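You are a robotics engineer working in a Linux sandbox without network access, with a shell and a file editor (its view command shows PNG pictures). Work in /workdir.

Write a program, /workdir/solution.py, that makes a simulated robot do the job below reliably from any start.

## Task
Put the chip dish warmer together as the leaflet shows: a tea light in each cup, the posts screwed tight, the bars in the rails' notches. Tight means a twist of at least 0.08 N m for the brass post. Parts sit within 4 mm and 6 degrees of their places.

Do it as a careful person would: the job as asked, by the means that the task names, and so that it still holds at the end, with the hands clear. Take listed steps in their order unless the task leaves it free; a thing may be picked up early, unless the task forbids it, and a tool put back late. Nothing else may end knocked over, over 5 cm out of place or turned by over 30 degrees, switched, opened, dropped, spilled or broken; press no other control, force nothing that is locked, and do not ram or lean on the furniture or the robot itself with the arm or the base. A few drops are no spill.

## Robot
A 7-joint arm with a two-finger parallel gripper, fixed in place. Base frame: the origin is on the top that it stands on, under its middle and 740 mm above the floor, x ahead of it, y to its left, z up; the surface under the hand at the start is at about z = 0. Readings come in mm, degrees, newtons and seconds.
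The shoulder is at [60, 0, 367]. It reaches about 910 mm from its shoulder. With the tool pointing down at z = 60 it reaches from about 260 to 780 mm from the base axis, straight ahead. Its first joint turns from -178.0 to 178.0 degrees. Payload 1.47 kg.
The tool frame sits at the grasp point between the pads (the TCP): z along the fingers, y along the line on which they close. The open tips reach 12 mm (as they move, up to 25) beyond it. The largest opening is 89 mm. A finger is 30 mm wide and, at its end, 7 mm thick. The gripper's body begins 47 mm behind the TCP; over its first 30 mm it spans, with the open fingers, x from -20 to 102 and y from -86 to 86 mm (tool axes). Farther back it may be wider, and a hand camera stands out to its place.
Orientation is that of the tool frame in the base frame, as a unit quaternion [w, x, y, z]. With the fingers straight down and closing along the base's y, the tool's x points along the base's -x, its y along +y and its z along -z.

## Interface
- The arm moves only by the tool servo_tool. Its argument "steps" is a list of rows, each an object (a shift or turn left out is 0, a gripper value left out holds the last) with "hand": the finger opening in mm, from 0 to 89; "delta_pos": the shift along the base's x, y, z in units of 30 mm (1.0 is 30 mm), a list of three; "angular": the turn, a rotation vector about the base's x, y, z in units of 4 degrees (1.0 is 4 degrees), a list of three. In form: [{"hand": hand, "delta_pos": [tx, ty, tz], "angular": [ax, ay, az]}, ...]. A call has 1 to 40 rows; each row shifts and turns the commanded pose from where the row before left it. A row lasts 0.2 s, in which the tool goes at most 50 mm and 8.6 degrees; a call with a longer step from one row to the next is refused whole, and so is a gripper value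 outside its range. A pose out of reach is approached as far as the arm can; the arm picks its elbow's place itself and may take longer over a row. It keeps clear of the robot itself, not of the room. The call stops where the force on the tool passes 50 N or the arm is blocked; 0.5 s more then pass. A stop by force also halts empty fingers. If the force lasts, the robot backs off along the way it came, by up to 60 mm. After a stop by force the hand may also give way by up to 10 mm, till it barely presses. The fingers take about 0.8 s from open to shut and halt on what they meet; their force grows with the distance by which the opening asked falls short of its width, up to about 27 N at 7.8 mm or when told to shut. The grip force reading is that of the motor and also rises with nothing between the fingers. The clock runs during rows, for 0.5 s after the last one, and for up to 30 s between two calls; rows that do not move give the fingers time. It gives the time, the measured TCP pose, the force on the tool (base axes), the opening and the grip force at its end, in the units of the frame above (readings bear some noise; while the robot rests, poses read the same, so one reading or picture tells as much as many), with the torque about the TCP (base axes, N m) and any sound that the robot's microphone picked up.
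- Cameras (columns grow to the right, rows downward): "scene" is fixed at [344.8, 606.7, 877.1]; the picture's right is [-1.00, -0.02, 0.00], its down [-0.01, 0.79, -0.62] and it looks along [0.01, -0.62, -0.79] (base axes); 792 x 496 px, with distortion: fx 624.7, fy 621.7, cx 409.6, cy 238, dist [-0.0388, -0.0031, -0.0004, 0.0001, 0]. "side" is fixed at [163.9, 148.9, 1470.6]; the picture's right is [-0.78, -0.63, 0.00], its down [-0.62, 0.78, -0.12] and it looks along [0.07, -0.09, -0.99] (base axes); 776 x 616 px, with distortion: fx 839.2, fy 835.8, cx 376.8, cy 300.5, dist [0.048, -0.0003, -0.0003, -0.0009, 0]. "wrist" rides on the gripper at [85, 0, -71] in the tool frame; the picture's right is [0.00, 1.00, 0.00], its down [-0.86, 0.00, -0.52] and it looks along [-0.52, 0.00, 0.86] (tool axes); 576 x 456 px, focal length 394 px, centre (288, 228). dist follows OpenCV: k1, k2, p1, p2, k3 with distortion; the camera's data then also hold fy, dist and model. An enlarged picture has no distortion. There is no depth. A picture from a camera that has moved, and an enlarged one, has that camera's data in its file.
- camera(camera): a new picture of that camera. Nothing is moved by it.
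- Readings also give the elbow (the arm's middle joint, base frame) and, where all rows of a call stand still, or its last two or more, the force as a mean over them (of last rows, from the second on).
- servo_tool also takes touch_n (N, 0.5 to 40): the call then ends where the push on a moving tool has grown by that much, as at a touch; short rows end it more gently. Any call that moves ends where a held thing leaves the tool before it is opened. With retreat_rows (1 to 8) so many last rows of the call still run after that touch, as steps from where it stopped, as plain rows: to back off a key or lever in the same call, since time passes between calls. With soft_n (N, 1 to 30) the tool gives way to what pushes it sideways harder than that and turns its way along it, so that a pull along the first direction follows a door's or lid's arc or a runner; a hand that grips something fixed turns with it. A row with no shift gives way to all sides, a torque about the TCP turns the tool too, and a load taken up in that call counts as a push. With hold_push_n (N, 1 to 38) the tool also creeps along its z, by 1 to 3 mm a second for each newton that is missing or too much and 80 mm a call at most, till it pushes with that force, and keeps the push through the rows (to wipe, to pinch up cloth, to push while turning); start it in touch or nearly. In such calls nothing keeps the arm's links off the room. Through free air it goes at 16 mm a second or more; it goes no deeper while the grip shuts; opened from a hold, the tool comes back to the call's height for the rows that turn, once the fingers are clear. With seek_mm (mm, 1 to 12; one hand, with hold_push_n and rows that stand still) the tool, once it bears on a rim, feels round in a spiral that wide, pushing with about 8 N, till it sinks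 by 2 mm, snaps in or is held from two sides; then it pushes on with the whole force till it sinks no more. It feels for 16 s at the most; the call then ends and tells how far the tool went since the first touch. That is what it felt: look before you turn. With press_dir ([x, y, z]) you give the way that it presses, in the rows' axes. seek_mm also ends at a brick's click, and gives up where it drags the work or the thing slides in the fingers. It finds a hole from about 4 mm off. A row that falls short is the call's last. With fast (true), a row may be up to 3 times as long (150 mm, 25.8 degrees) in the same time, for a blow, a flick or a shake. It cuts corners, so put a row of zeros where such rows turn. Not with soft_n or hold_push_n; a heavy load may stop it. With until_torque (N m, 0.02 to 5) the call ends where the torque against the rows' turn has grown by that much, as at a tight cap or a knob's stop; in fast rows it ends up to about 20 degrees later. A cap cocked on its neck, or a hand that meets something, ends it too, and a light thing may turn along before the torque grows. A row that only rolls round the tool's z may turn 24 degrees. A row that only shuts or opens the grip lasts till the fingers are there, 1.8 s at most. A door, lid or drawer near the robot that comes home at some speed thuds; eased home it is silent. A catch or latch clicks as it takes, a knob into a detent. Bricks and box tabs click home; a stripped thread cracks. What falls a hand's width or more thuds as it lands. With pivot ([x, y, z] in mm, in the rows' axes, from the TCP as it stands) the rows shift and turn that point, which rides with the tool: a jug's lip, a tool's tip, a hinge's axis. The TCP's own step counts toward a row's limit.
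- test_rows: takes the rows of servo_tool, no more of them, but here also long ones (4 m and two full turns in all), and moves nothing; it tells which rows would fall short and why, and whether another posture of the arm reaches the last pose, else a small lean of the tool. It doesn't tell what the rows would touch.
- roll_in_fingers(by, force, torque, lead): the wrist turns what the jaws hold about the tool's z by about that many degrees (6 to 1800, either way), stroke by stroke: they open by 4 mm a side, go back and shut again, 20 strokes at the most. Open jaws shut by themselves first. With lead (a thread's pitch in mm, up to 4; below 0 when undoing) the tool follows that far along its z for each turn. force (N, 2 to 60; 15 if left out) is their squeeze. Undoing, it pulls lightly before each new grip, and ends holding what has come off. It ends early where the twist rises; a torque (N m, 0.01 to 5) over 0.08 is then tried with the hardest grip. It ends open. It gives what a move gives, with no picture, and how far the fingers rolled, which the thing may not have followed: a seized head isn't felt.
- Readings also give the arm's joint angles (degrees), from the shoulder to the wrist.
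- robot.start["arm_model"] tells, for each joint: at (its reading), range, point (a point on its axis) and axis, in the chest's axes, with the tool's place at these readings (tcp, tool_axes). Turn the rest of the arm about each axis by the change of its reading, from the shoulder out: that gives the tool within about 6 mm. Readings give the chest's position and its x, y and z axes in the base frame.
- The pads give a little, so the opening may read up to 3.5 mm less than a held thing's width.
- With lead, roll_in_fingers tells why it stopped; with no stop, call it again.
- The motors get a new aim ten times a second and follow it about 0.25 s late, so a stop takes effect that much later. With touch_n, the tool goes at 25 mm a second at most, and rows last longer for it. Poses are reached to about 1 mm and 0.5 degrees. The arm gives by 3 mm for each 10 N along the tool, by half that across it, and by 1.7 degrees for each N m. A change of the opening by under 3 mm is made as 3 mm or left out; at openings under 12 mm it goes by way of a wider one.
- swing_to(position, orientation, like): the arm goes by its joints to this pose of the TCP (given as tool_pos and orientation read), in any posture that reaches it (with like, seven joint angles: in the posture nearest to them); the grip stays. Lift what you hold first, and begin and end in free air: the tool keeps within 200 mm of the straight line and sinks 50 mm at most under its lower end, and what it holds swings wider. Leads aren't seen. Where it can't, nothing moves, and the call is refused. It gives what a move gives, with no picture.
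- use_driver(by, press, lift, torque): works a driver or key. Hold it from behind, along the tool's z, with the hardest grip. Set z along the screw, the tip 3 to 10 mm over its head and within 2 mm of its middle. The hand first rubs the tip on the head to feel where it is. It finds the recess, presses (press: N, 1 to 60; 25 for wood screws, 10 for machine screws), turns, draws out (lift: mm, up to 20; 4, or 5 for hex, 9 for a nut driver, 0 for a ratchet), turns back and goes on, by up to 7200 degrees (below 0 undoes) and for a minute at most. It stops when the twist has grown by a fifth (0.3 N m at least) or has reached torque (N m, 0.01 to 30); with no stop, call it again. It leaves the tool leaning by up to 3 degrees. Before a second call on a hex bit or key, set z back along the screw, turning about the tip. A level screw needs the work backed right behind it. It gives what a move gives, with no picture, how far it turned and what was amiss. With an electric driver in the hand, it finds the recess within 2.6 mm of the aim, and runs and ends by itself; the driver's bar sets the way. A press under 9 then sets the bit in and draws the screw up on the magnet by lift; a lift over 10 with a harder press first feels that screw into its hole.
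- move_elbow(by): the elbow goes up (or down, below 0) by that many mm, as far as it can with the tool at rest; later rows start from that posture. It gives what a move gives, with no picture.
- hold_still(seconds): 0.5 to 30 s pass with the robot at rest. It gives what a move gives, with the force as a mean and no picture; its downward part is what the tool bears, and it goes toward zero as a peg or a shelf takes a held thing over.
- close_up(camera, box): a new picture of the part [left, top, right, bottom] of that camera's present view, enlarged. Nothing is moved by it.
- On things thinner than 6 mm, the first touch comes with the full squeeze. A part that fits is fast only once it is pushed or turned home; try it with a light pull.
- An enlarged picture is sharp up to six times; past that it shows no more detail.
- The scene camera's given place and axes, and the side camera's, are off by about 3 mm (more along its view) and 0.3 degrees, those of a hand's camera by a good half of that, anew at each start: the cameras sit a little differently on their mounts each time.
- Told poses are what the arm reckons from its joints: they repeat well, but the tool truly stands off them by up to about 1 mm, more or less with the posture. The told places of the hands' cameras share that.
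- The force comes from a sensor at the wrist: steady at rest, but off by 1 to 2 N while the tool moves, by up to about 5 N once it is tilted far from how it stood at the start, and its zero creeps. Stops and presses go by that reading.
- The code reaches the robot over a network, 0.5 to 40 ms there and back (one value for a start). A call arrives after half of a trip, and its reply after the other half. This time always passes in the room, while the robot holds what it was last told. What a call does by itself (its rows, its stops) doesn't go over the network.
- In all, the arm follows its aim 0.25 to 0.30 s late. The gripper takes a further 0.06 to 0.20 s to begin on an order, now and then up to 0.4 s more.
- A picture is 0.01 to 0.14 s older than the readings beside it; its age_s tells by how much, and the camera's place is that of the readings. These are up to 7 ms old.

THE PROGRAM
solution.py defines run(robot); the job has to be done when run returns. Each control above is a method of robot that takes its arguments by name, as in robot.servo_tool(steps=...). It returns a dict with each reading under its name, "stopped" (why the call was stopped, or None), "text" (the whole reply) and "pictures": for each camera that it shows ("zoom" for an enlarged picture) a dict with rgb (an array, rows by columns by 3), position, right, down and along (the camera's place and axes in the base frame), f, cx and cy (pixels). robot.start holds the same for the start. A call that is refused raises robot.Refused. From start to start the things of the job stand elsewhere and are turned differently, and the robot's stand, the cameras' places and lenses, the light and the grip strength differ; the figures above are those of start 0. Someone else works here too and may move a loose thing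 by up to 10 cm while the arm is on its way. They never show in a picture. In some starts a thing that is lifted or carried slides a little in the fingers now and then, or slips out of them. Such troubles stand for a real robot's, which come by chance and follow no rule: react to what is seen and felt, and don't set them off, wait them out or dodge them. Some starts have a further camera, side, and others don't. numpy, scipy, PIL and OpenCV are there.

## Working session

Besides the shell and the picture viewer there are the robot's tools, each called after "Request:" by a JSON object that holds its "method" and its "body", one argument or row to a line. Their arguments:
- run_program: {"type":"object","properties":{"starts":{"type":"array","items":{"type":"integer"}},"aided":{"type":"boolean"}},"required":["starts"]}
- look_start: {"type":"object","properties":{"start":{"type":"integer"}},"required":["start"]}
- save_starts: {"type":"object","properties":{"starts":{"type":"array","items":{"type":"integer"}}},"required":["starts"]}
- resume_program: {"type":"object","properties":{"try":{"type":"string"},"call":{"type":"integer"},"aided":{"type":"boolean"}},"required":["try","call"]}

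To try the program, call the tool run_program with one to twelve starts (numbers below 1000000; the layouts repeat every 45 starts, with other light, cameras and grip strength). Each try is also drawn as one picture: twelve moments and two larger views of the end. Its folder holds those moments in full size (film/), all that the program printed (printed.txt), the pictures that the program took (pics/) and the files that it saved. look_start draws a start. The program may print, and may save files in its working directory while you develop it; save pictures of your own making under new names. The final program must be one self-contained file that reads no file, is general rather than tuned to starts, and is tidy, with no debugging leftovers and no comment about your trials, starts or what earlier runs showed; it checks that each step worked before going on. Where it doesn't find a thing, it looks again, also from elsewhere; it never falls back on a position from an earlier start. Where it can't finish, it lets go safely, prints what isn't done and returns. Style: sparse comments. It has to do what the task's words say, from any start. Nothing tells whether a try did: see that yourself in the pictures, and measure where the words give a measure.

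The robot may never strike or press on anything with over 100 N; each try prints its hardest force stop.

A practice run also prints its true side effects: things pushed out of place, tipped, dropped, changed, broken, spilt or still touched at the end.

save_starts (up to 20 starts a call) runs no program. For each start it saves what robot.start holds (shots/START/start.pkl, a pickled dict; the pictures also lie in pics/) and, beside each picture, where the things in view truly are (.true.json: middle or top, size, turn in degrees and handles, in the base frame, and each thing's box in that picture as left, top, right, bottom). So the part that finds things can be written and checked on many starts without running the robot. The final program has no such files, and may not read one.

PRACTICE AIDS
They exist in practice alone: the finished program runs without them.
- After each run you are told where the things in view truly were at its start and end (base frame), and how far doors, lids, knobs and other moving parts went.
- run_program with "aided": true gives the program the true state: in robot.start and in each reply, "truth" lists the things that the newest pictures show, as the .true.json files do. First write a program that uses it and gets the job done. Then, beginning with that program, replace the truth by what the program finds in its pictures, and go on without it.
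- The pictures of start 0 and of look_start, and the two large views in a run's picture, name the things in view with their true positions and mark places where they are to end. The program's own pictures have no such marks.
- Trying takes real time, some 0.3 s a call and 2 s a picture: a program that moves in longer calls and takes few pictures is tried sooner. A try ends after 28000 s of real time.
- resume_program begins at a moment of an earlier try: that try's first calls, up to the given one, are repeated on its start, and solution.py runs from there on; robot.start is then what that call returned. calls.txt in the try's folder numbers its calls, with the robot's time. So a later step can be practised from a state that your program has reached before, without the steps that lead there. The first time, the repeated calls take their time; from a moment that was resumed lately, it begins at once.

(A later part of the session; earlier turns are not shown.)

```bash
cd /workdir; cut -c1-170 runs/025_start5/printed.txt | grep -v "^--" | head -120
```

```text
  #11 plate [-16.1  -9.1  -0.1] -0.06 s0.39 f0.98
  stock 16
  #13 plate [ 0.1 -0.2 -0. ] 0.1 s0.47 f0.98
  #21 plate [-0.5 -0.2 -0.1] -0.03 s0.40 f0.98
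  #23 refit cup e[-1.   0.2 -0.1] tilt 0/0 s0.51 f0.85
  #25 picked cup at [613.  24.  17.] lean -0 twist -3 w 46.1 Fz -0.6
  #27 load cup shift [0.4 0.  0.4] [-0.   0.1 -0. ] e[-0.2  0.4  0.3] tilt 0/1 w 46.1 s0.53 f0.99
  #27 plate [ 0.4 -0.4  0. ] -0.04 s0.52 f0.99
  #30 above 0.6 F [0.2 0.1 0.1] J [  70.  -26. -128.  160.  -80.   21.   61.]
  #32 seated cup True 0.55 [0.7 0.1 0.1] [-0.2 -0.5 -0.2] e[-0.4 -0.7 -0.2] tilt 0/0
  #34 refit cup e[-0.4 -0.5 -0.1] tilt 0/0 s0.48 f0.75
  #36 picked cup at [502.  40.  17.] lean 0 twist 10 w 46.1 Fz -0.4
  #38 load cup shift [ 0.1  0.  -0. ] [ 0.  -0.1 -0. ] e[-0.1  0.5  0. ] tilt 0/0 w 46.1 s0.51 f0.65
  #38 plate [ 1.   0.3 -0. ] 0.15 s0.45 f0.99
  #43 above -0.1 F [-0.1 -0.4  0.2] J [ 103.  -18. -146.  162.  -72.   11.  100.]
  #45 seated cup True 0.48 [-0.1  0.2 -0.2] [-0.5  0.1  0.1] e[-0.8  1.1 -0.3] tilt 0/0
  #47 refit cup e[-0.9 -0.3 -0. ] tilt 0/0 s0.52 f0.91
  #49 picked cup at [488. -47.  17.] lean -0 twist 6 w 44.8 Fz 0.0
  #51 load cup shift [-0.1  0.   0.2] [-0.  0. -0.] e[-0.5 -0.1  0. ] tilt 0/0 w 44.8 s0.48 f0.95
  #51 plate [-1.1  0.2 -0.1] 0.01 s0.47 f0.98
  #55 above 1.5 F [0.1 0.1 0.7] J [  96.  -26. -128.  160.  -80.   21.   11.]
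  #57 seated cup True 0.53 [ 0.3 -0.3  0.3] [-0.   0.8  0. ] e[-1.1  0.1 -0.3] tilt 0/0
  #59 refit tea light e[ 0.6 -0.2  1. ] tilt 1/0 s0.76 f0.98
  #61 picked tea light at [565. 112.  21.] lean -1 twist 2 w 37.8 Fz -0.2
  #63 load tea light shift [ 0.3 -0.1  0.3] [-0.   0.3  0. ] e[ 1.3 -0.6  1.5] tilt 0/1 w 37.8 s0.59 f0.84
  #63 plate [ 0.1 -0.6  0. ] -0.07 s0.45 f0.98
  #66 above -0.9 F [-1.1  0.3  3.5] J [  89.  -14. -142.  164.  -58.   10.   44.]
  #68 seated tea light True 0.66 [0.4 0.7 1.6] [-0.2 -0.3  0.2] e[ 0.7 -0.9 -0.9] tilt 0/0
  #70 refit tea light e[-0.2  0.   0.5] tilt 1/0 s0.70 f0.97
  #72 picked tea light at [517. 210.  20.] lean -1 twist 5 w 37.8 Fz 0.4
  #74 load tea light shift [ 1.1 -0.  -0.7] [-0.  -2.2  0. ] e[ 0.6 -0.2  4. ] tilt 3/1 w 37.8 s0.37 f0.46
  #74 plate [-1.5  0.4 -0. ] -0.08 s0.48 f0.98
  #79 above 2.2 F [-0.4 -0.8  0.3] J [  99.  -13. -143.  166.  -63.    7.   -2.]
  #81 seated tea light True 0.74 [0.1 1.1 0.9] [-0.1  0.5 -0.1] e[ 1.1 -1.2 -0.9] tilt 0/0
  #83 refit tea light e[-0.4 -0.2 -0.5] tilt 0/0 s0.67 f0.93
  #86 picked tea light at [403.  40.  20.] lean 0 twist -7 w 37.8 Fz 0.1
  #88 load tea light shift [-0.1 -0.   0. ] [-0.  0. -0.] e[-0.6 -0.2  0.1] tilt 0/1 w 37.8 s0.34 f0.30
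  #88 plate [-0.1 -0.  -0. ] 0.03 s0.43 f0.99
  #93 above -1.4 F [ 0.  -0.4  0.2] J [ 124.  -12. -151.  164.  -52.    8.    6.]
  #95 seated tea light True 0.78 [1.3 0.1 1.4] [0.8 0.5 0.1] e[-0.5 -1.4 -0.9] tilt 0/0
  #97 refit post e[ 0.2 -0.3 -0.5] tilt 0/0 s0.52 f0.96
  #102 picked post at [339.  85.  42.] lean -0 twist -1 w 22.1 Fz -1.5
  #104 load post shift [ 0.   0.  -0.1] [ 0.   0.1 -0. ] e[-0.4  0.1  0.1] tilt 0/1 w 22.1 s0.52 f0.90
  #104 plate [-0.2  0.9 -0. ] 0.38 s0.30 f0.99
  #109 above 0.1 F [ 0.6 -0.9 -3.2] J [ 57.  24. -54. 152.  54.  24. -40.]
  #110 roll 1061.0 9 [390.4, -38.2, 75.0] [0.07, -0.04, 0.02]
  #110 roll_in_fingers stopped: the twist at the wrist rose to the torque asked for [-0.2, -0.4, 0.2]
  #110 screwed 0.9 
  #112 seated post True 0.51 [ 1.8 -1.1  0.9] [-0.5  0.  -0.1] e[-1.3 -1.2 -1.4] tilt 0/0
  #114 refit post e[ 0.8 -0.2 -0.2] tilt 90/90 s0.53 f0.95
  #116 picked post at [458. 173.  21.] lean 55 twist 58 w 21.1 Fz 0.7
  #117 servo_tool stopped: stopped in row 1: the held thing left the tool; the commanded pose is now the measured one [-0.4, -0.5, -0.2]
Trying again: stopped in row 1: the held thing left the tool; the commanded pose is now the measured one.
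  stock [('rai', 137, -399, 18), ('rai', 122, -334, 18), ('bar', 60, -230, 18), ('bar', -66, -363, 9), ('bar', 20, -269, 18), ('bar', 99, -190, 18), ('pos', 458, 176, 21)
  #123 refit post e[ 0.3 -0.4 -0.3] tilt 90/90 s0.55 f0.96
  #125 picked post at [459. 176.  21.] lean 55 twist 59 w 21.1 Fz -1.0
  #127 load post shift [0.1 0.  0.1] [ 0. -0. -0.] e[ 0.3 -0.3  0.4] tilt 0/0 w 21.1 s0.70 f0.69
  #129 above 0.3 F [-1.1 -0.1  2.2] J [  46.   92.  -55.   45. -136.  -93.  146.]
Trying again: out of reach, approached as far as the arm can.
  #133 refit post e[ 0.  -0.2 -0.5] tilt 0/0 s0.53 f0.95
  #138 picked post at [423. 170.  43.] lean -0 twist 5 w 22.1 Fz -1.3
  #140 load post shift [ 0.6 -0.1 -0. ] [ 0.   0.1 -0. ] e[ 0.2 -0.2  0.6] tilt 0/0 w 22.1 s0.49 f0.90
  #140 plate [ 2.3 -0.7  0. ] -0.14 s0.49 f0.99
  #143 above -0.5 F [ 0.4  1.1 -3.3] J [  30.   19.  -39.  151. -139.  -19.  133.]
  #144 roll 1091.0 9 [289.3, 10.7, 74.5] [0.04, -0.03, 0.01]
  #144 roll_in_fingers stopped: the twist at the wrist rose to the torque asked for [-0.2, -0.3, 0.0]
  #144 screwed 0.7 
  #146 seated post True 0.51 [-0.5  0.3  0.4] [-0.6  0.  -0.1] e[ 0.8  0.2 -0.5] tilt 0/0
  #148 refit post e[-0.5  0.2 -0.7] tilt 76/75 s0.46 f0.92
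  #150 picked post at [333. 181.  17.] lean -21 twist -61 w 21.8 Fz -1.4
  #152 load post shift [-0.1 -0.  -0.1] [-0. -0. -0.] e[ 0.6 -0.4 -1.6] tilt 0/0 w 21.8 s0.43 f0.96
  #154 above -1.2 F [-0.5 -0.5 -0.1] J [135.  92. -61. 154. -38. -29. 151.]
  #157 refit post e[ 0.2 -0.  -0.5] tilt 0/0 s0.51 f0.94
  #162 picked post at [405. 188.  42.] lean -0 twist 1 w 22.1 Fz -1.9
  #164 load post shift [ 0.4  0.  -0.1] [ 0.   0.1 -0. ] e[-0.7 -0.  -0.1] tilt 0/0 w 22.1 s0.52 f0.90
  #164 plate [-0.2  0.1 -0. ] -0.19 s0.36 f0.99
  #169 above 0.4 F [ 0.  -0.8 -4.2] J [-10.  14. -28. 155.  28.  14. -24.]
  #170 roll 1110.0 7 [294.1, -232.2, 73.8] [0.02, 0.01, 0.02]
  #171 roll 134.0 3 [293.6, -232.4, 72.8] [0.02, -0.05, 0.02]
  #171 roll_in_fingers stopped: the twist at the wrist rose to the torque asked for [-0.3, -0.1, 0.1]
  #171 screwed -0.5 
  #173 seated post True 0.49 [-0.5  0.5  1.2] [-0.6 -0.1  0. ] e[ 0.5 -0.2 -1.4] tilt 0/0
  #175 refit post e[ 0.3 -0.3 -0.3] tilt 90/90 s0.45 f0.87
  #177 picked post at [287. 159.  11.] lean -35 twist 49 w 22.1 Fz -1.8
  #179 load post shift [0.  0.1 0.1] [-0.   0.2 -0. ] e[-0.  -0.1  0.4] tilt 1/1 w 22.1 s0.45 f0.95
  #181 above 0.1 F [-0.2 -0.4 -0.1] J [ 101.  -84. -137.  143.  -91.    4.  -38.]
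  #184 refit post e[-0.4 -0.5 -0.5] tilt 0/0 s0.50 f0.94
  #188 picked post at [407. 187.  43.] lean 0 twist 2 w 21.1 Fz -1.5
  #190 load post shift [-0.4 -0.1  0.1] [ 0.  -0.2 -0. ] e[-0.4  0.9 -0.2] tilt 0/1 w 21.1 s0.48 f0.93
  #190 plate [-1.   0.1  0. ] -0.07 s0.48 f0.98
  #193 above -0.6 F [ 0.4 -1.1 -4.7] J [  25.  -28. -102.  168.  -79.   28.   56.]
  #194 roll 340.0 5 [202.2, -182.0, 71.8] [0.03, -0.03, 0.01]
  #194 roll_in_fingers stopped: the grip shut on nothing [1.0, -1.1, 0.1]
Trying again: the post won't tighten.
  #200 plate [ 9.4  9.5 -0.1] -4.98 s0.31 f0.89
  stock [('rai', 137, -399, 18), ('rai', 122, -334, 18), ('bar', 60, -230, 18), ('bar', -66, -363, 9), ('bar', 20, -269, 18), ('bar', 99, -190, 18), ('pos', 181, -158, 53
  #202 refit post e[-1.5  2.6 -2.9] tilt 0/0 s0.42 f0.91
  #207 roll 432.0 10 [179.4, -153.7, 71.4] [0.03, -0.01, 0.03]
  #207 roll_in_fingers stopped: the arm has no room for the strokes [0.0, -0.2, 0.3]
  #208 roll 0.0 0 [179.4, -153.7, 71.4] [0.02, -0.06, 0.03]
  #208 roll_in_fingers stopped: the wrist has no room to roll [-0.1, -0.3, 0.1]
  #209 roll 0.0 0 [179.4, -153.7, 71.4] [-0.01, -0.06, 0.03]
  #209 roll_in_fingers stopped: the wrist has no room to roll [-0.1, 0.1, -0.2]
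Trying again: the post won't tighten.
  #215 UNWIND [-60.  -2.  19. 181.  27.   1. 119.]
  stock [('rai', 137, -399, 18), ('rai', 122, -334, 18), ('bar', 60, -230, 18), ('bar', -66, -363, 9), ('bar', 20, -269, 18), ('bar', 99, -190, 18), ('pos', 175, -154, 53
  #220 refit post e[-0.1 -1.1  1.4] tilt 1/0 s0.43 f0.88
  #225 roll 198.0 8 [180.5, -154.6, 74.6] [0.06, -0.06, 0.0]
  #225 roll_in_fingers stopped: the arm has no room for the strokes [1.1, -0.9, -6.7]
  #226 roll 22.0 4 [178.5, -151.8, 71.3] [0.08, 0.02, 0.04]
  #226 roll_in_fingers stopped: the arm has no room for the strokes [1.4, 2.7, 0.6]
  #227 roll 131.0 6 [177.8, -149.6, 68.7] [0.03, -0.07, 0.01]
  #227 roll_in_fingers stopped: the arm has no room for the strokes [0.3, -0.5, -0.1]
Trying again: the post won't tighten.
  #230 load post shift [ 0.1 -0.  -0.8] [-0.7  2.9  0. ] e[-1.1  0.5  0.1] tilt 3/3 w 21.1 s0.51 f0.93
  stock [('rai', 137, -399, 18), ('rai', 122, -334, 18), ('bar', 60, -230, 18), ('bar', -66, -363, 9), ('bar', 20, -269, 18), ('bar', 99, -190, 18), ('pos', 435, -105, 43
Trying again: the post is not where it was.
  stock [('rai', 137, -399, 18), ('rai', 122, -334, 18), ('bar', 60, -230, 18), ('bar', -66, -363, 9), ('bar', 20, -269, 18), ('bar', 99, -190, 18), ('pos', 318, 91, 43)]
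Trying again: the post is not where it was.
  stock [('rai', 137, -399, 18), ('rai', 122, -334, 18), ('bar', 60, -230, 18), ('bar', -66, -363, 9), ('bar', 20, -269, 18), ('bar', 99, -190, 18), ('pos', 317, 91, 43)]
```

```bash
cd /workdir; wc -l src/*.py; cat tools.py
```

```text
  109 src/a_geom.py
   64 src/b_shapes.py
   66 src/c_parts.py
  242 src/d_vision.py
   95 src/e_room.py
   86 src/f_arm.py
  102 src/g_find.py
  197 src/h_plan.py
  207 src/i_handle.py
  264 src/j_job.py
 1432 total
import pickle, json, numpy as np, cv2
def load(s): return pickle.load(open(f'/workdir/shots/{s}/start.pkl','rb'))
def sheet(ims, cols, path, size=None):
    if size: ims=[cv2.resize(i,size,interpolation=cv2.INTER_AREA) for i in ims]
    h=max(i.shape[0] for i in ims); w=max(i.shape[1] for i in ims)
    rows=(len(ims)+cols-1)//cols
    out=np.zeros((rows*h,cols*w,3),np.uint8)
    for k,i in enumerate(ims):
        out[k//cols*h:k//cols*h+i.shape[0],k%cols*w:k%cols*w+i.shape[1]]=i
    cv2.imwrite(path,out[:,:,::-1])
def truth(s):
    T={}
    for c in ('scene','side','wrist'):
        for t in json.load(open(f'/workdir/shots/{s}/pics/000_{c}.true.json'))['things']:
            T[(t['name'],tuple(t['centre']))]=t
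    return list(T.values())
def proj(p,P):
    d=np.asarray(P,float)-p['position']; z=d@p['along']; x=d@p['right']/z; y=d@p['down']/z
    if 'dist' in p:
        k1,k2,p1,p2,k3=p['dist']; r=x*x+y*y; g=1+r*(k1+r*(k2+r*k3))
        x,y=x*g+2*p1*x*y+p2*(r+2*x*x), y*g+p1*(r+2*y*y)+2*p2*x*y
    return np.stack([p['f']*x+p['cx'],p.get('fy',p['f'])*y+p['cy']],-1)
def ortho(p,x0,x1,y0,y1,z,res):
    X,Y=np.meshgrid(np.arange(x0,x1,res),np.arange(y1,y0,-res))
    uv=proj(p,np.stack([X,Y,X*0+z],-1)).astype(np.float32)
    return cv2.remap(p['rgb'],uv[...,0],uv[...,1],cv2.INTER_LINEAR)
def loadpic(f):
    p={k:(np.array(v) if isinstance(v,list) else v) for k,v in json.load(open(f[:-4]+'.json')).items()}
    p['rgb']=cv2.imread(f)[:,:,::-1].copy(); return p
def ortho2(p,o,yaw,u0,u1,v0,v1,z,res,grid=10):
    U,V=np.meshgrid(np.arange(u0,u1,res),np.arange(v1,v0,-res)); c,s=np.cos(np.radians(yaw)),np.sin(np.radians(yaw))
    uv=proj(p,np.stack([o[0]+c*U-s*V,o[1]+s*U+c*V,U*0+z],-1)).astype(np.float32)
    im=cv2.remap(p['rgb'],uv[...,0],uv[...,1],cv2.INTER_LINEAR)
    if grid:
        for u in range(int(np.ceil(u0/grid))*grid,int(u1),grid):
            x=int(round((u-u0)/res)); cv2.line(im,(x,0),(x,8),(0,255,255),1)
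            if u%(grid*2)==0: cv2.putText(im,str(u),(x-8,20),0,.35,(0,255,255),1)
        for v in range(int(np.ceil(v0/grid))*grid,int(v1),grid):
            y=int(round((v1-v)/res)); cv2.line(im,(0,y),(8,y),(0,255,255),1)
            if v%(grid*2)==0: cv2.putText(im,str(v),(10,y+4),0,.35,(0,255,255),1)
    return im
def ray(p,u,v):
    d=p['along']+p['right']*(u-p['cx'])/p['f']+p['down']*(v-p['cy'])/p.get('fy',p['f']); return d/np.linalg.norm(d)
def tri(obs):
    A=np.zeros((3,3));b=np.zeros(3)
    for p,u,v in obs:
        d=ray(p,u,v); M=np.eye(3)-np.outer(d,d); A+=M; b+=M@p['position']
    return np.linalg.solve(A,b)
def onz(p,u,v,z):
    d=ray(p,u,v); return p['position']+d*(z-p['position'][2])/d[2]
def source(*names):
    import glob
    return ''.join(open(f).read() for f in sorted(glob.glob('/workdir/src/*.py')) if not names or f.split('/')[-1][0] in names)
def draw(G,im,view,shape,pose,col=(0,255,255),k=2,step=1.5):
    sp,n,o=G['outline'](shape,pose,view,step)
    for u,v in view.project(sp): cv2.circle(im,(int(((u+.5)*k-.5)*8),int(((v+.5)*k-.5)*8)),4,col,-1,cv2.LINE_AA,3)
def big(p,k=2,g=.7): return cv2.resize((255*(p['rgb']/255.)**g).astype(np.uint8),None,fx=k,fy=k,interpolation=cv2.INTER_CUBIC)
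def build(*extra):
    open('/workdir/solution.py','w').write(source()+''.join(open('/workdir/'+e).read() for e in extra))
def sub(f,*pairs):
    f='/workdir/src/'+[x for x in __import__('os').listdir('/workdir/src') if x[0]==f][0] if len(f)==1 else f
    s=open(f).read()
    for a,b in zip(pairs[::2],pairs[1::2]):
        assert s.count(a)==1,(f,a,s.count(a))
        s=s.replace(a,b)
    open(f,'w').write(s)
def resume(run,call,*extra):
    st=pickle.load(open(f'/workdir/runs/{run}/state{call}.pkl','rb'))
    open('/workdir/solution.py','w').write(source()+f'\nSTATE={st!r}\nCALL0={call}\n'+''.join(open('/workdir/'+e).read() for e in ('dev_hook.py',)+extra))
def shots(run,pick=None,cols=4,size=(480,380)):
    import glob
    fs=sorted(glob.glob(f'/workdir/runs/{run}/o[0-9]*.jpg'))
    if pick: fs=[f for f in fs if pick(int(f.split('/')[-1][1:5]))]
    sheet([cv2.imread(f)[:,:,::-1] for f in fs],cols,'/workdir/v/a.png',size); return len(fs)
```

```bash
cd /workdir; cat src/a_geom.py src/b_shapes.py src/c_parts.py
```

```text
"""Puts the chip dish warmer together: cups, tea lights, posts, rails, bars.

Parts are found and measured with the wrist camera by fitting their outlines to the pictures.
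Lengths are in mm and angles in degrees, in the base frame unless said otherwise.
"""
import collections
import contextlib
import copy
import functools
import itertools
import math

import cv2
import numpy as np
from scipy.spatial.transform import Rotation

X, Y, Z = np.eye(3)
TABLE_TOP, BOARD_TOP, PLATE_TOP = 0.0, 10.0, 24.0
SHOULDER = np.array([60.0, 0.0, 367.0])


class Setback(Exception):
    """A step did not work; another go may."""


# ---------------------------------------------------------------- geometry

def first(entry):
    return entry[0]


def unit(v):
    return v / np.maximum(np.linalg.norm(v, axis=-1, keepdims=True), 1e-9)


def wrap(degrees, period=360.0):
    return (degrees + period / 2) % period - period / 2


def turn(axis, degrees=1.0):
    return cv2.Rodrigues(math.radians(degrees) * np.asarray(axis, float))[0]


def turn_vector(R):
    return np.degrees(Rotation.from_matrix(R).as_rotvec())


def angle_between(a, b):
    return math.degrees(math.atan2(np.linalg.norm(np.cross(a, b)), np.dot(a, b)))


def turn_between(a, b):
    return turn(unit(np.cross(a, b)), angle_between(a, b))


def heading(v):
    return math.degrees(math.atan2(v[1], v[0]))


def across(v):
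    return math.hypot(v[0], v[1])


class Pose:
    def __init__(self, p=(0, 0, 0), R=np.eye(3)):
        self.p, self.R = np.array(p, float), np.array(R, float)

    def __mul__(self, other):
        return Pose(self(other.p), self.R @ other.R)

    def __call__(self, points):
        return np.asarray(points, float) @ self.R.T + self.p

    def local(self, points):
        return (np.asarray(points, float) - self.p) @ self.R

    def inv(self):
        return Pose(-self.p @ self.R, self.R.T)

    def shifted(self, by):
        return Pose(self.p + by, self.R)

    def at_height(self, z):
        return Pose((*self.p[:2], z), self.R)

    def turned(self, axis, degrees):
        return Pose(self.p, turn(axis, degrees) @ self.R)

    def near(self, other, mm, degrees):
        return (np.linalg.norm(self.p - other.p) <= mm
                and np.linalg.norm(turn_vector(self.R @ other.R.T)) <= degrees)


def flat(x, y, z, yaw=0.0):
    return Pose((x, y, z), turn(Z, yaw))


def facing(yaw, lean=0.0):
    """The tool pointing down with its camera toward `yaw`; a positive lean raises the camera's side."""
    return turn(Z, yaw) @ turn(X, 180) @ turn(Y, lean)


def yaw_of(R):
    return math.degrees(math.atan2(R[1, 0] + R[0, 1], R[0, 0] - R[1, 1]))


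def twist_of(tool):
    """How far the camera is turned from pointing away from the robot."""
    return wrap(yaw_of(tool.R) - heading(tool.p - SHOULDER))


# ---------------------------------------------------------------- shapes

def circle(radius, z, x=0.0, y=0.0, n=32):
    a = np.linspace(0, 2 * np.pi, n, endpoint=False)
    return np.stack([x + radius * np.cos(a), y + radius * np.sin(a), np.full(n, float(z))], 1)


def rectangle(x0, x1, y0, y1, z):
    return np.array([(x0, y0, z), (x1, y0, z), (x1, y1, z), (x0, y1, z)], float)


class Box:
    def __init__(self, x0, x1, y0, y1, z0, z1):
        self.low, self.high = np.array([x0, y0, z0], float), np.array([x1, y1, z1], float)
        self.corners = np.vstack([rectangle(x0, x1, y0, y1, z) for z in (z0, z1)])

    def distance(self, points):
        q = np.maximum(self.low - points, points - self.high).T
        x, y, z = np.maximum(q, 0)
        return np.sqrt(x * x + y * y + z * z) + np.minimum(np.maximum(np.maximum(q[0], q[1]), q[2]), 0)

    def skin(self, step):
        axes = [np.linspace(a, b, int((b - a) / step) + 2) for a, b in zip(self.low, self.high)]
        grid = np.stack(np.meshgrid(*axes), -1).reshape(-1, 3)
        return grid[self.distance(grid) > -1e-6]


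class Cylinder:
    def __init__(self, radius, z0, z1, x=0.0, y=0.0, chamfer=0.0, taper=0.0):
        self.radius, self.z0, self.z1, self.x, self.y = radius, z0, z1, x, y
        rings = [(radius, z0), (radius, z1 - taper)] + [(radius - chamfer, z1)] * (taper > 0)
        self.corners = np.vstack([circle(r, z, x, y) for r, z in rings])

    def distance(self, points):
        side = np.hypot(points[..., 0] - self.x, points[..., 1] - self.y) - self.radius
        end = np.maximum(self.z0 - points[..., 2], points[..., 2] - self.z1)
        return np.hypot(np.maximum(side, 0), np.maximum(end, 0)) + np.minimum(np.maximum(side, end), 0)

    def skin(self, step):
        heights = np.linspace(self.z0, self.z1, int((self.z1 - self.z0) / step) + 2)
        n = max(8, int(2 * np.pi * self.radius / step))
        return np.vstack([circle(self.radius, z, self.x, self.y, n) for z in heights])


class Shape:
    """Convex solids, the hulls that make up the coloured outline, and marks that show from above or from under it.
    Of a hollow shape's marks, the later ones show only through the first."""

    def __init__(self, name, colour, solids, hulls=None, marks=(), under=(), hollow=False):
        self.name, self.colour, self.solids = name, colour, solids
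        self.marks, self.under, self.hollow = marks, under, hollow
        self.hulls = [s.corners for s in solids] if hulls is None else hulls
        self.corners = np.vstack([s.corners for s in solids])
        self.radius = np.linalg.norm(self.corners, axis=1).max()
        self.bounds = Box(*np.stack([self.corners.min(0), self.corners.max(0)], 1).ravel())

    def distance(self, points):
        return np.min([s.distance(points) for s in self.solids], axis=0)

    def skin(self):
        return np.vstack([s.skin(7) for s in self.solids])


NOTCHES = (-75.0, -25.0, 25.0, 75.0)
RINGS = (-60.0, 0.0, 60.0)
STUD_X, STUD_Y, STUD_HEIGHT = 108.0, 56.0, 12.0
STUDS = [(i * STUD_X, j * STUD_Y) for i in (1, -1) for j in (-1, 1)]
TEETH = [(-19.2, 19.2), (-69.2, -30.8), (30.8, 69.2), (-98, -80.8), (80.8, 98)]
GAPS = [(-125, -98), (98, 125)] + [(x - 5.8, x + 5.8) for x in NOTCHES]

CUP = Shape("cup", "red", [Cylinder(23, -7, 7)], marks=[circle(20, 5.6), circle(19.9, -3.2)], hollow=True)
LIGHT = Shape("tea light", "pale", [Cylinder(19, -9.5, 9.5)], hulls=[circle(18.9, 9.5)])
PIN = Cylinder(4.3, 17.5, 32.5, chamfer=1.9, taper=4)
POST = Shape("post", "brass", [Cylinder(10.8, -32.5, 17.5), PIN],
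             marks=[circle(10.8, 17.5), PIN.corners], under=[circle(10.8, -32.5), circle(3.3, -32.5)])
RAIL = Shape("rail", "pale", [Box(a, b, -11, 11, -8, 8) for a, b in TEETH] + [Box(-125, 125, -11, 11, -8, 0)],
             hulls=[rectangle(a + 1.3, b - 1.3, -11, 11, 8) for a, b in TEETH]
             + [rectangle(a, b, -11, 11, 0) for a, b in GAPS],
             marks=[circle(5, 0, x) for x in (-STUD_X, STUD_X)])
BAR = Shape("bar", "dark", [Box(-69, 69, -4.9, 4.9, -7.7, 7.7)]
            + [Box(x - 3.9, x + 3.9, -8.9, 8.9, -7.7, 7.7) for x in (-73, 73)])
STUD = Shape("stud", "pale", [Cylinder(2.9, 0, STUD_HEIGHT, chamfer=0.9, taper=1.8)], marks=[circle(2, STUD_HEIGHT)])
PLATE = Shape("plate", "dark",
              [Box(-125, 125, -75, 75, -14, 0)] + [Cylinder(3, 0, STUD_HEIGHT, x, y) for x, y in STUDS],
              hulls=[Box(-125, 125, -75, 75, -11, 0).corners], marks=[STUD.corners + (x, y, 0) for x, y in STUDS])
PLATE_FACE = Shape("plate", "dark", PLATE.solids, hulls=[rectangle(-125.1, 125.1, -75.1, 75.1, -1.2)], marks=PLATE.marks)

# The board and what stands behind it are given in the frame of the plate as it is first seen.
BOARD = Shape("board", "wood", [Box(-400, 400, -170, 130, -BOARD_TOP, 0)])
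LEAFLET = Shape("leaflet", None, [Box(-212, 212, -8, 0, 0, 305)])
LEAFLET_PLACE = Pose((0, -193, -BOARD_TOP), turn(X, 30))
WALL = Shape("wall", None, [Box(-2000, 2000, -500, -400, -50, 1500)])
STAND = Shape("stand", None, [Box(-130, 135, -130, 205, 70, 95), Cylinder(116, 0, 70),
                              Cylinder(64, 95, 110, 60), Cylinder(55, 95, 300, 60)])


def tip_depth(width):
    """How far the finger tips reach beyond the TCP; the fingers swing on 55 mm links."""
    return math.sqrt(55.0 ** 2 - (width / 2 - 9) ** 2) - 30.1


def mirrored(x, y0, y1, z0, z1):
    return [Box(-x, x, y0, y1, z0, z1), Box(-x, x, -y1, -y0, z0, z1)]


@functools.lru_cache(None)
def fingers(width):
    y, tip = width / 2, tip_depth(width)
    return Shape("fingers", None, mirrored(15, y, y + 7.5, tip - 17, tip) + mirrored(15, y, y + 13, tip - 34, tip - 17)
                 + mirrored(17, y, y + 22, tip - 52, tip - 34))


@functools.lru_cache(None)
def hand_skin(width):
    """Points on the hand and the wrist, each with the room that it needs."""
    knuckle = 54 + 0.36 * width
    body = (mirrored(20, 30, knuckle, -78, -38) + mirrored(18, width / 2 + 10, knuckle - 12, -40, -28)
            + [Box(-20, 20, -50, 50, -77, -47), Box(-38, 38, -50, 50, -150, -77), Box(-65, -20, -18, 18, -135, -77),
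               Box(66, 104, -16, 16, -102, -56), Cylinder(55, -300, -150)])
    near, far = fingers(width).skin, np.vstack([s.skin(18) for s in body])
    return np.vstack([near, far]), np.repeat([1.0, 7.0], [len(near), len(far)])


# The open fingers as the wrist camera sees them; they tell how that camera sits on its mount.
OPEN_TIPS = Shape("finger tips", "dark", [Box(-15, 15, -52, 52, -30, 12)], hulls=[
    np.array([(i * x, side * y, z) for x, y, tip in ((13.5, 44.1, 9.95), (14.5, 46.8, 11.3), (14.5, 52.4, 11.3))
              for i in (-1, 1) for z in (-30, tip)]) for side in (-1, 1)])
```

```bash
cd /workdir; cat src/e_room.py src/f_arm.py
```

```text
# ---------------------------------------------------------------- the room

class Thing:
    """A part; `seat` is its pose on the plate once it is installed, `failed` the grasps that didn't work."""

    def __init__(self, shape, pose):
        self.shape, self.pose, self.seat, self.failed = shape, pose, None, []


class Room:
    def __init__(self, plate):
        self.plate = Thing(PLATE, plate)
        self.board = Pose((*plate.p[:2], BOARD_TOP), plate.R)
        self.things = []

    def move_plate(self, pose):
        self.plate.pose = pose
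        for thing in self.things:
            if thing.seat:
                thing.pose = pose * thing.seat

    def loose(self, shape):
        return [t for t in self.things if t.shape is shape and not t.seat]

    def placed(self, skip=()):
        return [(t.shape, t.pose) for t in [self.plate] + self.things if t not in skip]

    def fixtures(self):
        return [(STAND, Pose()), (LEAFLET, self.board * LEAFLET_PLACE), (WALL, self.board)]

    def support(self, point):
        for shape, pose in ((PLATE, self.plate.pose), (BOARD, self.board)):
            if shape.solids[0].distance(pose.local(point) * [1, 1, 0] - Z) < 0:
                return pose.p[2]
        return TABLE_TOP

    def distance(self, points, skip=(), ground=True):
        """From each point to the nearest obstacle, up to 40 mm."""
        free = np.minimum(points[:, 2] - TABLE_TOP if ground else 40, np.full(len(points), 40.0))
        span = Box(*np.stack([points.min(0), points.max(0)], 1).ravel())
        obstacles = self.placed(skip) + self.fixtures() + [(BOARD, self.board)] * ground
        for gap, (shape, pose) in zip(span.distance(np.array([pose.p for _, pose in obstacles])), obstacles):
            if gap < shape.radius + 40:
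                local = pose.local(points)
                close = shape.bounds.distance(local) < free
                if close.any():
                    free[close] = np.minimum(free[close], shape.distance(local[close]))
        return free

    def clearance(self, tools, width, skip=()):
        """The least spare room round the hand at these poses."""
        skin, needed = hand_skin(round(width))
        return (self.distance(np.vstack([t(skin) for t in tools]), skip) - np.tile(needed, len(tools))).min()


def wrist_of(tool):
    return tool((0, 0, -246)) - SHOULDER


def strain(tool):
    """How awkward a pose is for the arm; infinite where it is out of reach."""
    wrist = wrist_of(tool)
    radius, span, twist = across(wrist), np.linalg.norm(wrist), abs(twist_of(tool))
    if radius < 197 or span > 690 or twist > 140 or tool.R[2, 2] > -0.3:
        return math.inf
    return (max(0, 255 - radius) / 30) ** 2 + (max(0, span - 600) / 40) ** 2 + (twist / 75) ** 2


def arcs(start, goal, wound, height, bulge):
    """Paths that go round the robot from start to goal, not under `height` and `bulge` farther out."""
    a, b = start.p - SHOULDER, goal.p - SHOULDER
    sweep = wrap(heading(b) - heading(a))
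    spin = sweep + twist_of(goal) - wound
    tilt = turn_vector(turn(Z, -spin) @ goal.R @ start.R.T)
    length = math.hypot(math.radians(sweep) * (max(across(a), across(b)) + bulge), across(b) - across(a))
    n = int(max(length / 47, math.hypot(spin, np.linalg.norm(tilt)) / 8)) + 1
    poses = []
    for t in np.linspace(0, 1, n + 1):
        p = turn(Z, heading(a) + t * sweep) @ X * (across(a) + t * (across(b) - across(a)) + bulge) + SHOULDER
        p[2] = max(height, start.p[2] + t * (goal.p[2] - start.p[2]))
        poses.append(Pose(p, turn(Z, t * spin) @ turn(tilt, t) @ start.R))
    top = poses[0].p[2]
    vias = [start.at_height(top)] + [poses[0].at_height(min(top, start.p[2] + bulge / 2))] * (bulge > 0)
    return [[via] + poses + [goal.at_height(poses[-1].p[2]), goal] for via in vias]


def in_steps(start, path, mm, degrees=8.4):
    poses = []
    for a, b in zip([start] + path, path):
        shift, spin = b.p - a.p, turn_vector(b.R @ a.R.T)
        n = math.ceil(max(np.linalg.norm(shift) / mm, np.linalg.norm(spin) / degrees) - 1e-3)
        poses += [Pose(a.p + shift * k / n, turn(spin, k / n) @ a.R) for k in range(1, n + 1)]
    return poses


# ---------------------------------------------------------------- the arm

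class Arm:
    """Keeps the measured pose (`tool`) and the commanded one (`aim`), from which rows count."""

    def __init__(self, robot):
        self.robot = robot
        self.note(robot.start)
        self.aim = self.tool
        self.mount = self.tool.inv() * camera_of(robot.start["pictures"]["wrist"])

    def note(self, reply):
        w, x, y, z = reply["orientation"]
        self.tool = Pose(reply["tool_pos"], Rotation.from_quat([x, y, z, w]).as_matrix())
        self.width, self.force = reply["gripper_width"], np.array(reply["wrist_force"])
        self.reply = reply

    def wound(self):
        """The twist, unwrapped by the last joint where the camera faces the robot."""
        twist, joint = twist_of(self.tool), self.reply["joint angles"][6]
        return twist if abs(twist) < 150 else wrap(twist + joint) - joint

    def rows(self, poses):
        return [{"delta_pos": list((b.p - a.p) / 30), "angular": list(turn_vector(b.R @ a.R.T) / 4)}
                for a, b in zip([self.aim] + poses, poses)]

    def follow(self, path, step=49.0, hand=None, wait=0, rest=0, **options):
        """Runs through the poses, with still rows before and after; returns why it stopped short, or None."""
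        poses = [self.aim] * wait + (in_steps(self.aim, path, step) or [self.aim])
        poses += poses[-1:] * rest
        for k in range(0, len(poses), 40):
            part = poses[k:k + 40]
            rows = self.rows(part)
            if hand is not None:
                rows[0]["hand"] = float(hand)
            self.note(self.robot.servo_tool(steps=rows, **options))
            stopped = self.reply["stopped"] or next((key for key in self.reply if "out of reach" in key), None)
            if stopped and "row's line" in stopped:
                way = unit(part[-1].p - self.aim.p)
                self.aim = Pose(part[-1].p + way * (way @ (self.tool.p - part[-1].p)), part[-1].R)
            else:
                self.aim = self.tool if stopped else part[-1]
            if stopped:
                return stopped
        return None

    def move(self, path, **options):
        stopped = self.follow(path, **options)
        if stopped:
            raise Setback(stopped)

    def align(self, goal, tolerance=0.4):
        """Corrects the aim till the tool is measured to be right over the goal."""
        for _ in range(3):
            error = (goal.p - self.tool.p) * [1, 1, 0]
            if not self.tool.near(Pose(self.tool.p + error, goal.R), tolerance, tolerance):
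                self.move([Pose(self.aim.p + error, goal.R @ self.tool.R.T @ self.aim.R)])

    def call(self, control, **arguments):
        """A control that moves the tool by itself."""
        self.note(getattr(self.robot, control)(**arguments))
        self.aim = self.tool
        return self.reply["stopped"]

    def swing(self, goal, like):
        x, y, z, w = Rotation.from_matrix(goal.R).as_quat()
        with contextlib.suppress(self.robot.Refused):
            self.call("swing_to", position=list(goal.p), orientation=[w, x, y, z], like=like)

    def picture(self):
        return self.robot.camera(camera="wrist")["pictures"]["wrist"], self.tool, self.width

    def view(self, picture, tool, width):
        return View(picture, tool * self.mount).without([(fingers(round(width)), tool), (STAND, Pose())])

    def calibrate(self, pictures):
        """Corrects the camera's place from pictures of the open fingers."""
        views = [View(picture, self.mount) for picture, _, _ in pictures]
        unused = Shape("", None, mirrored(15, 50, 70, -40, -3) + [Box(5, 15, -60, 60, -40, -22)])
        views = [view.without([(unused, Pose())], 0) for view in views]
        starts = [Pose(p) for p in itertools.product((-1.5, 1.5), repeat=3)]
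        score, seen = best_fit(OPEN_TIPS, starts, views, (3, 3, 3, 0.01, 0.01, 0.01), reach=2.5)
        if score > 0.2:
            self.mount = self.mount.shifted(-seen.p)
```

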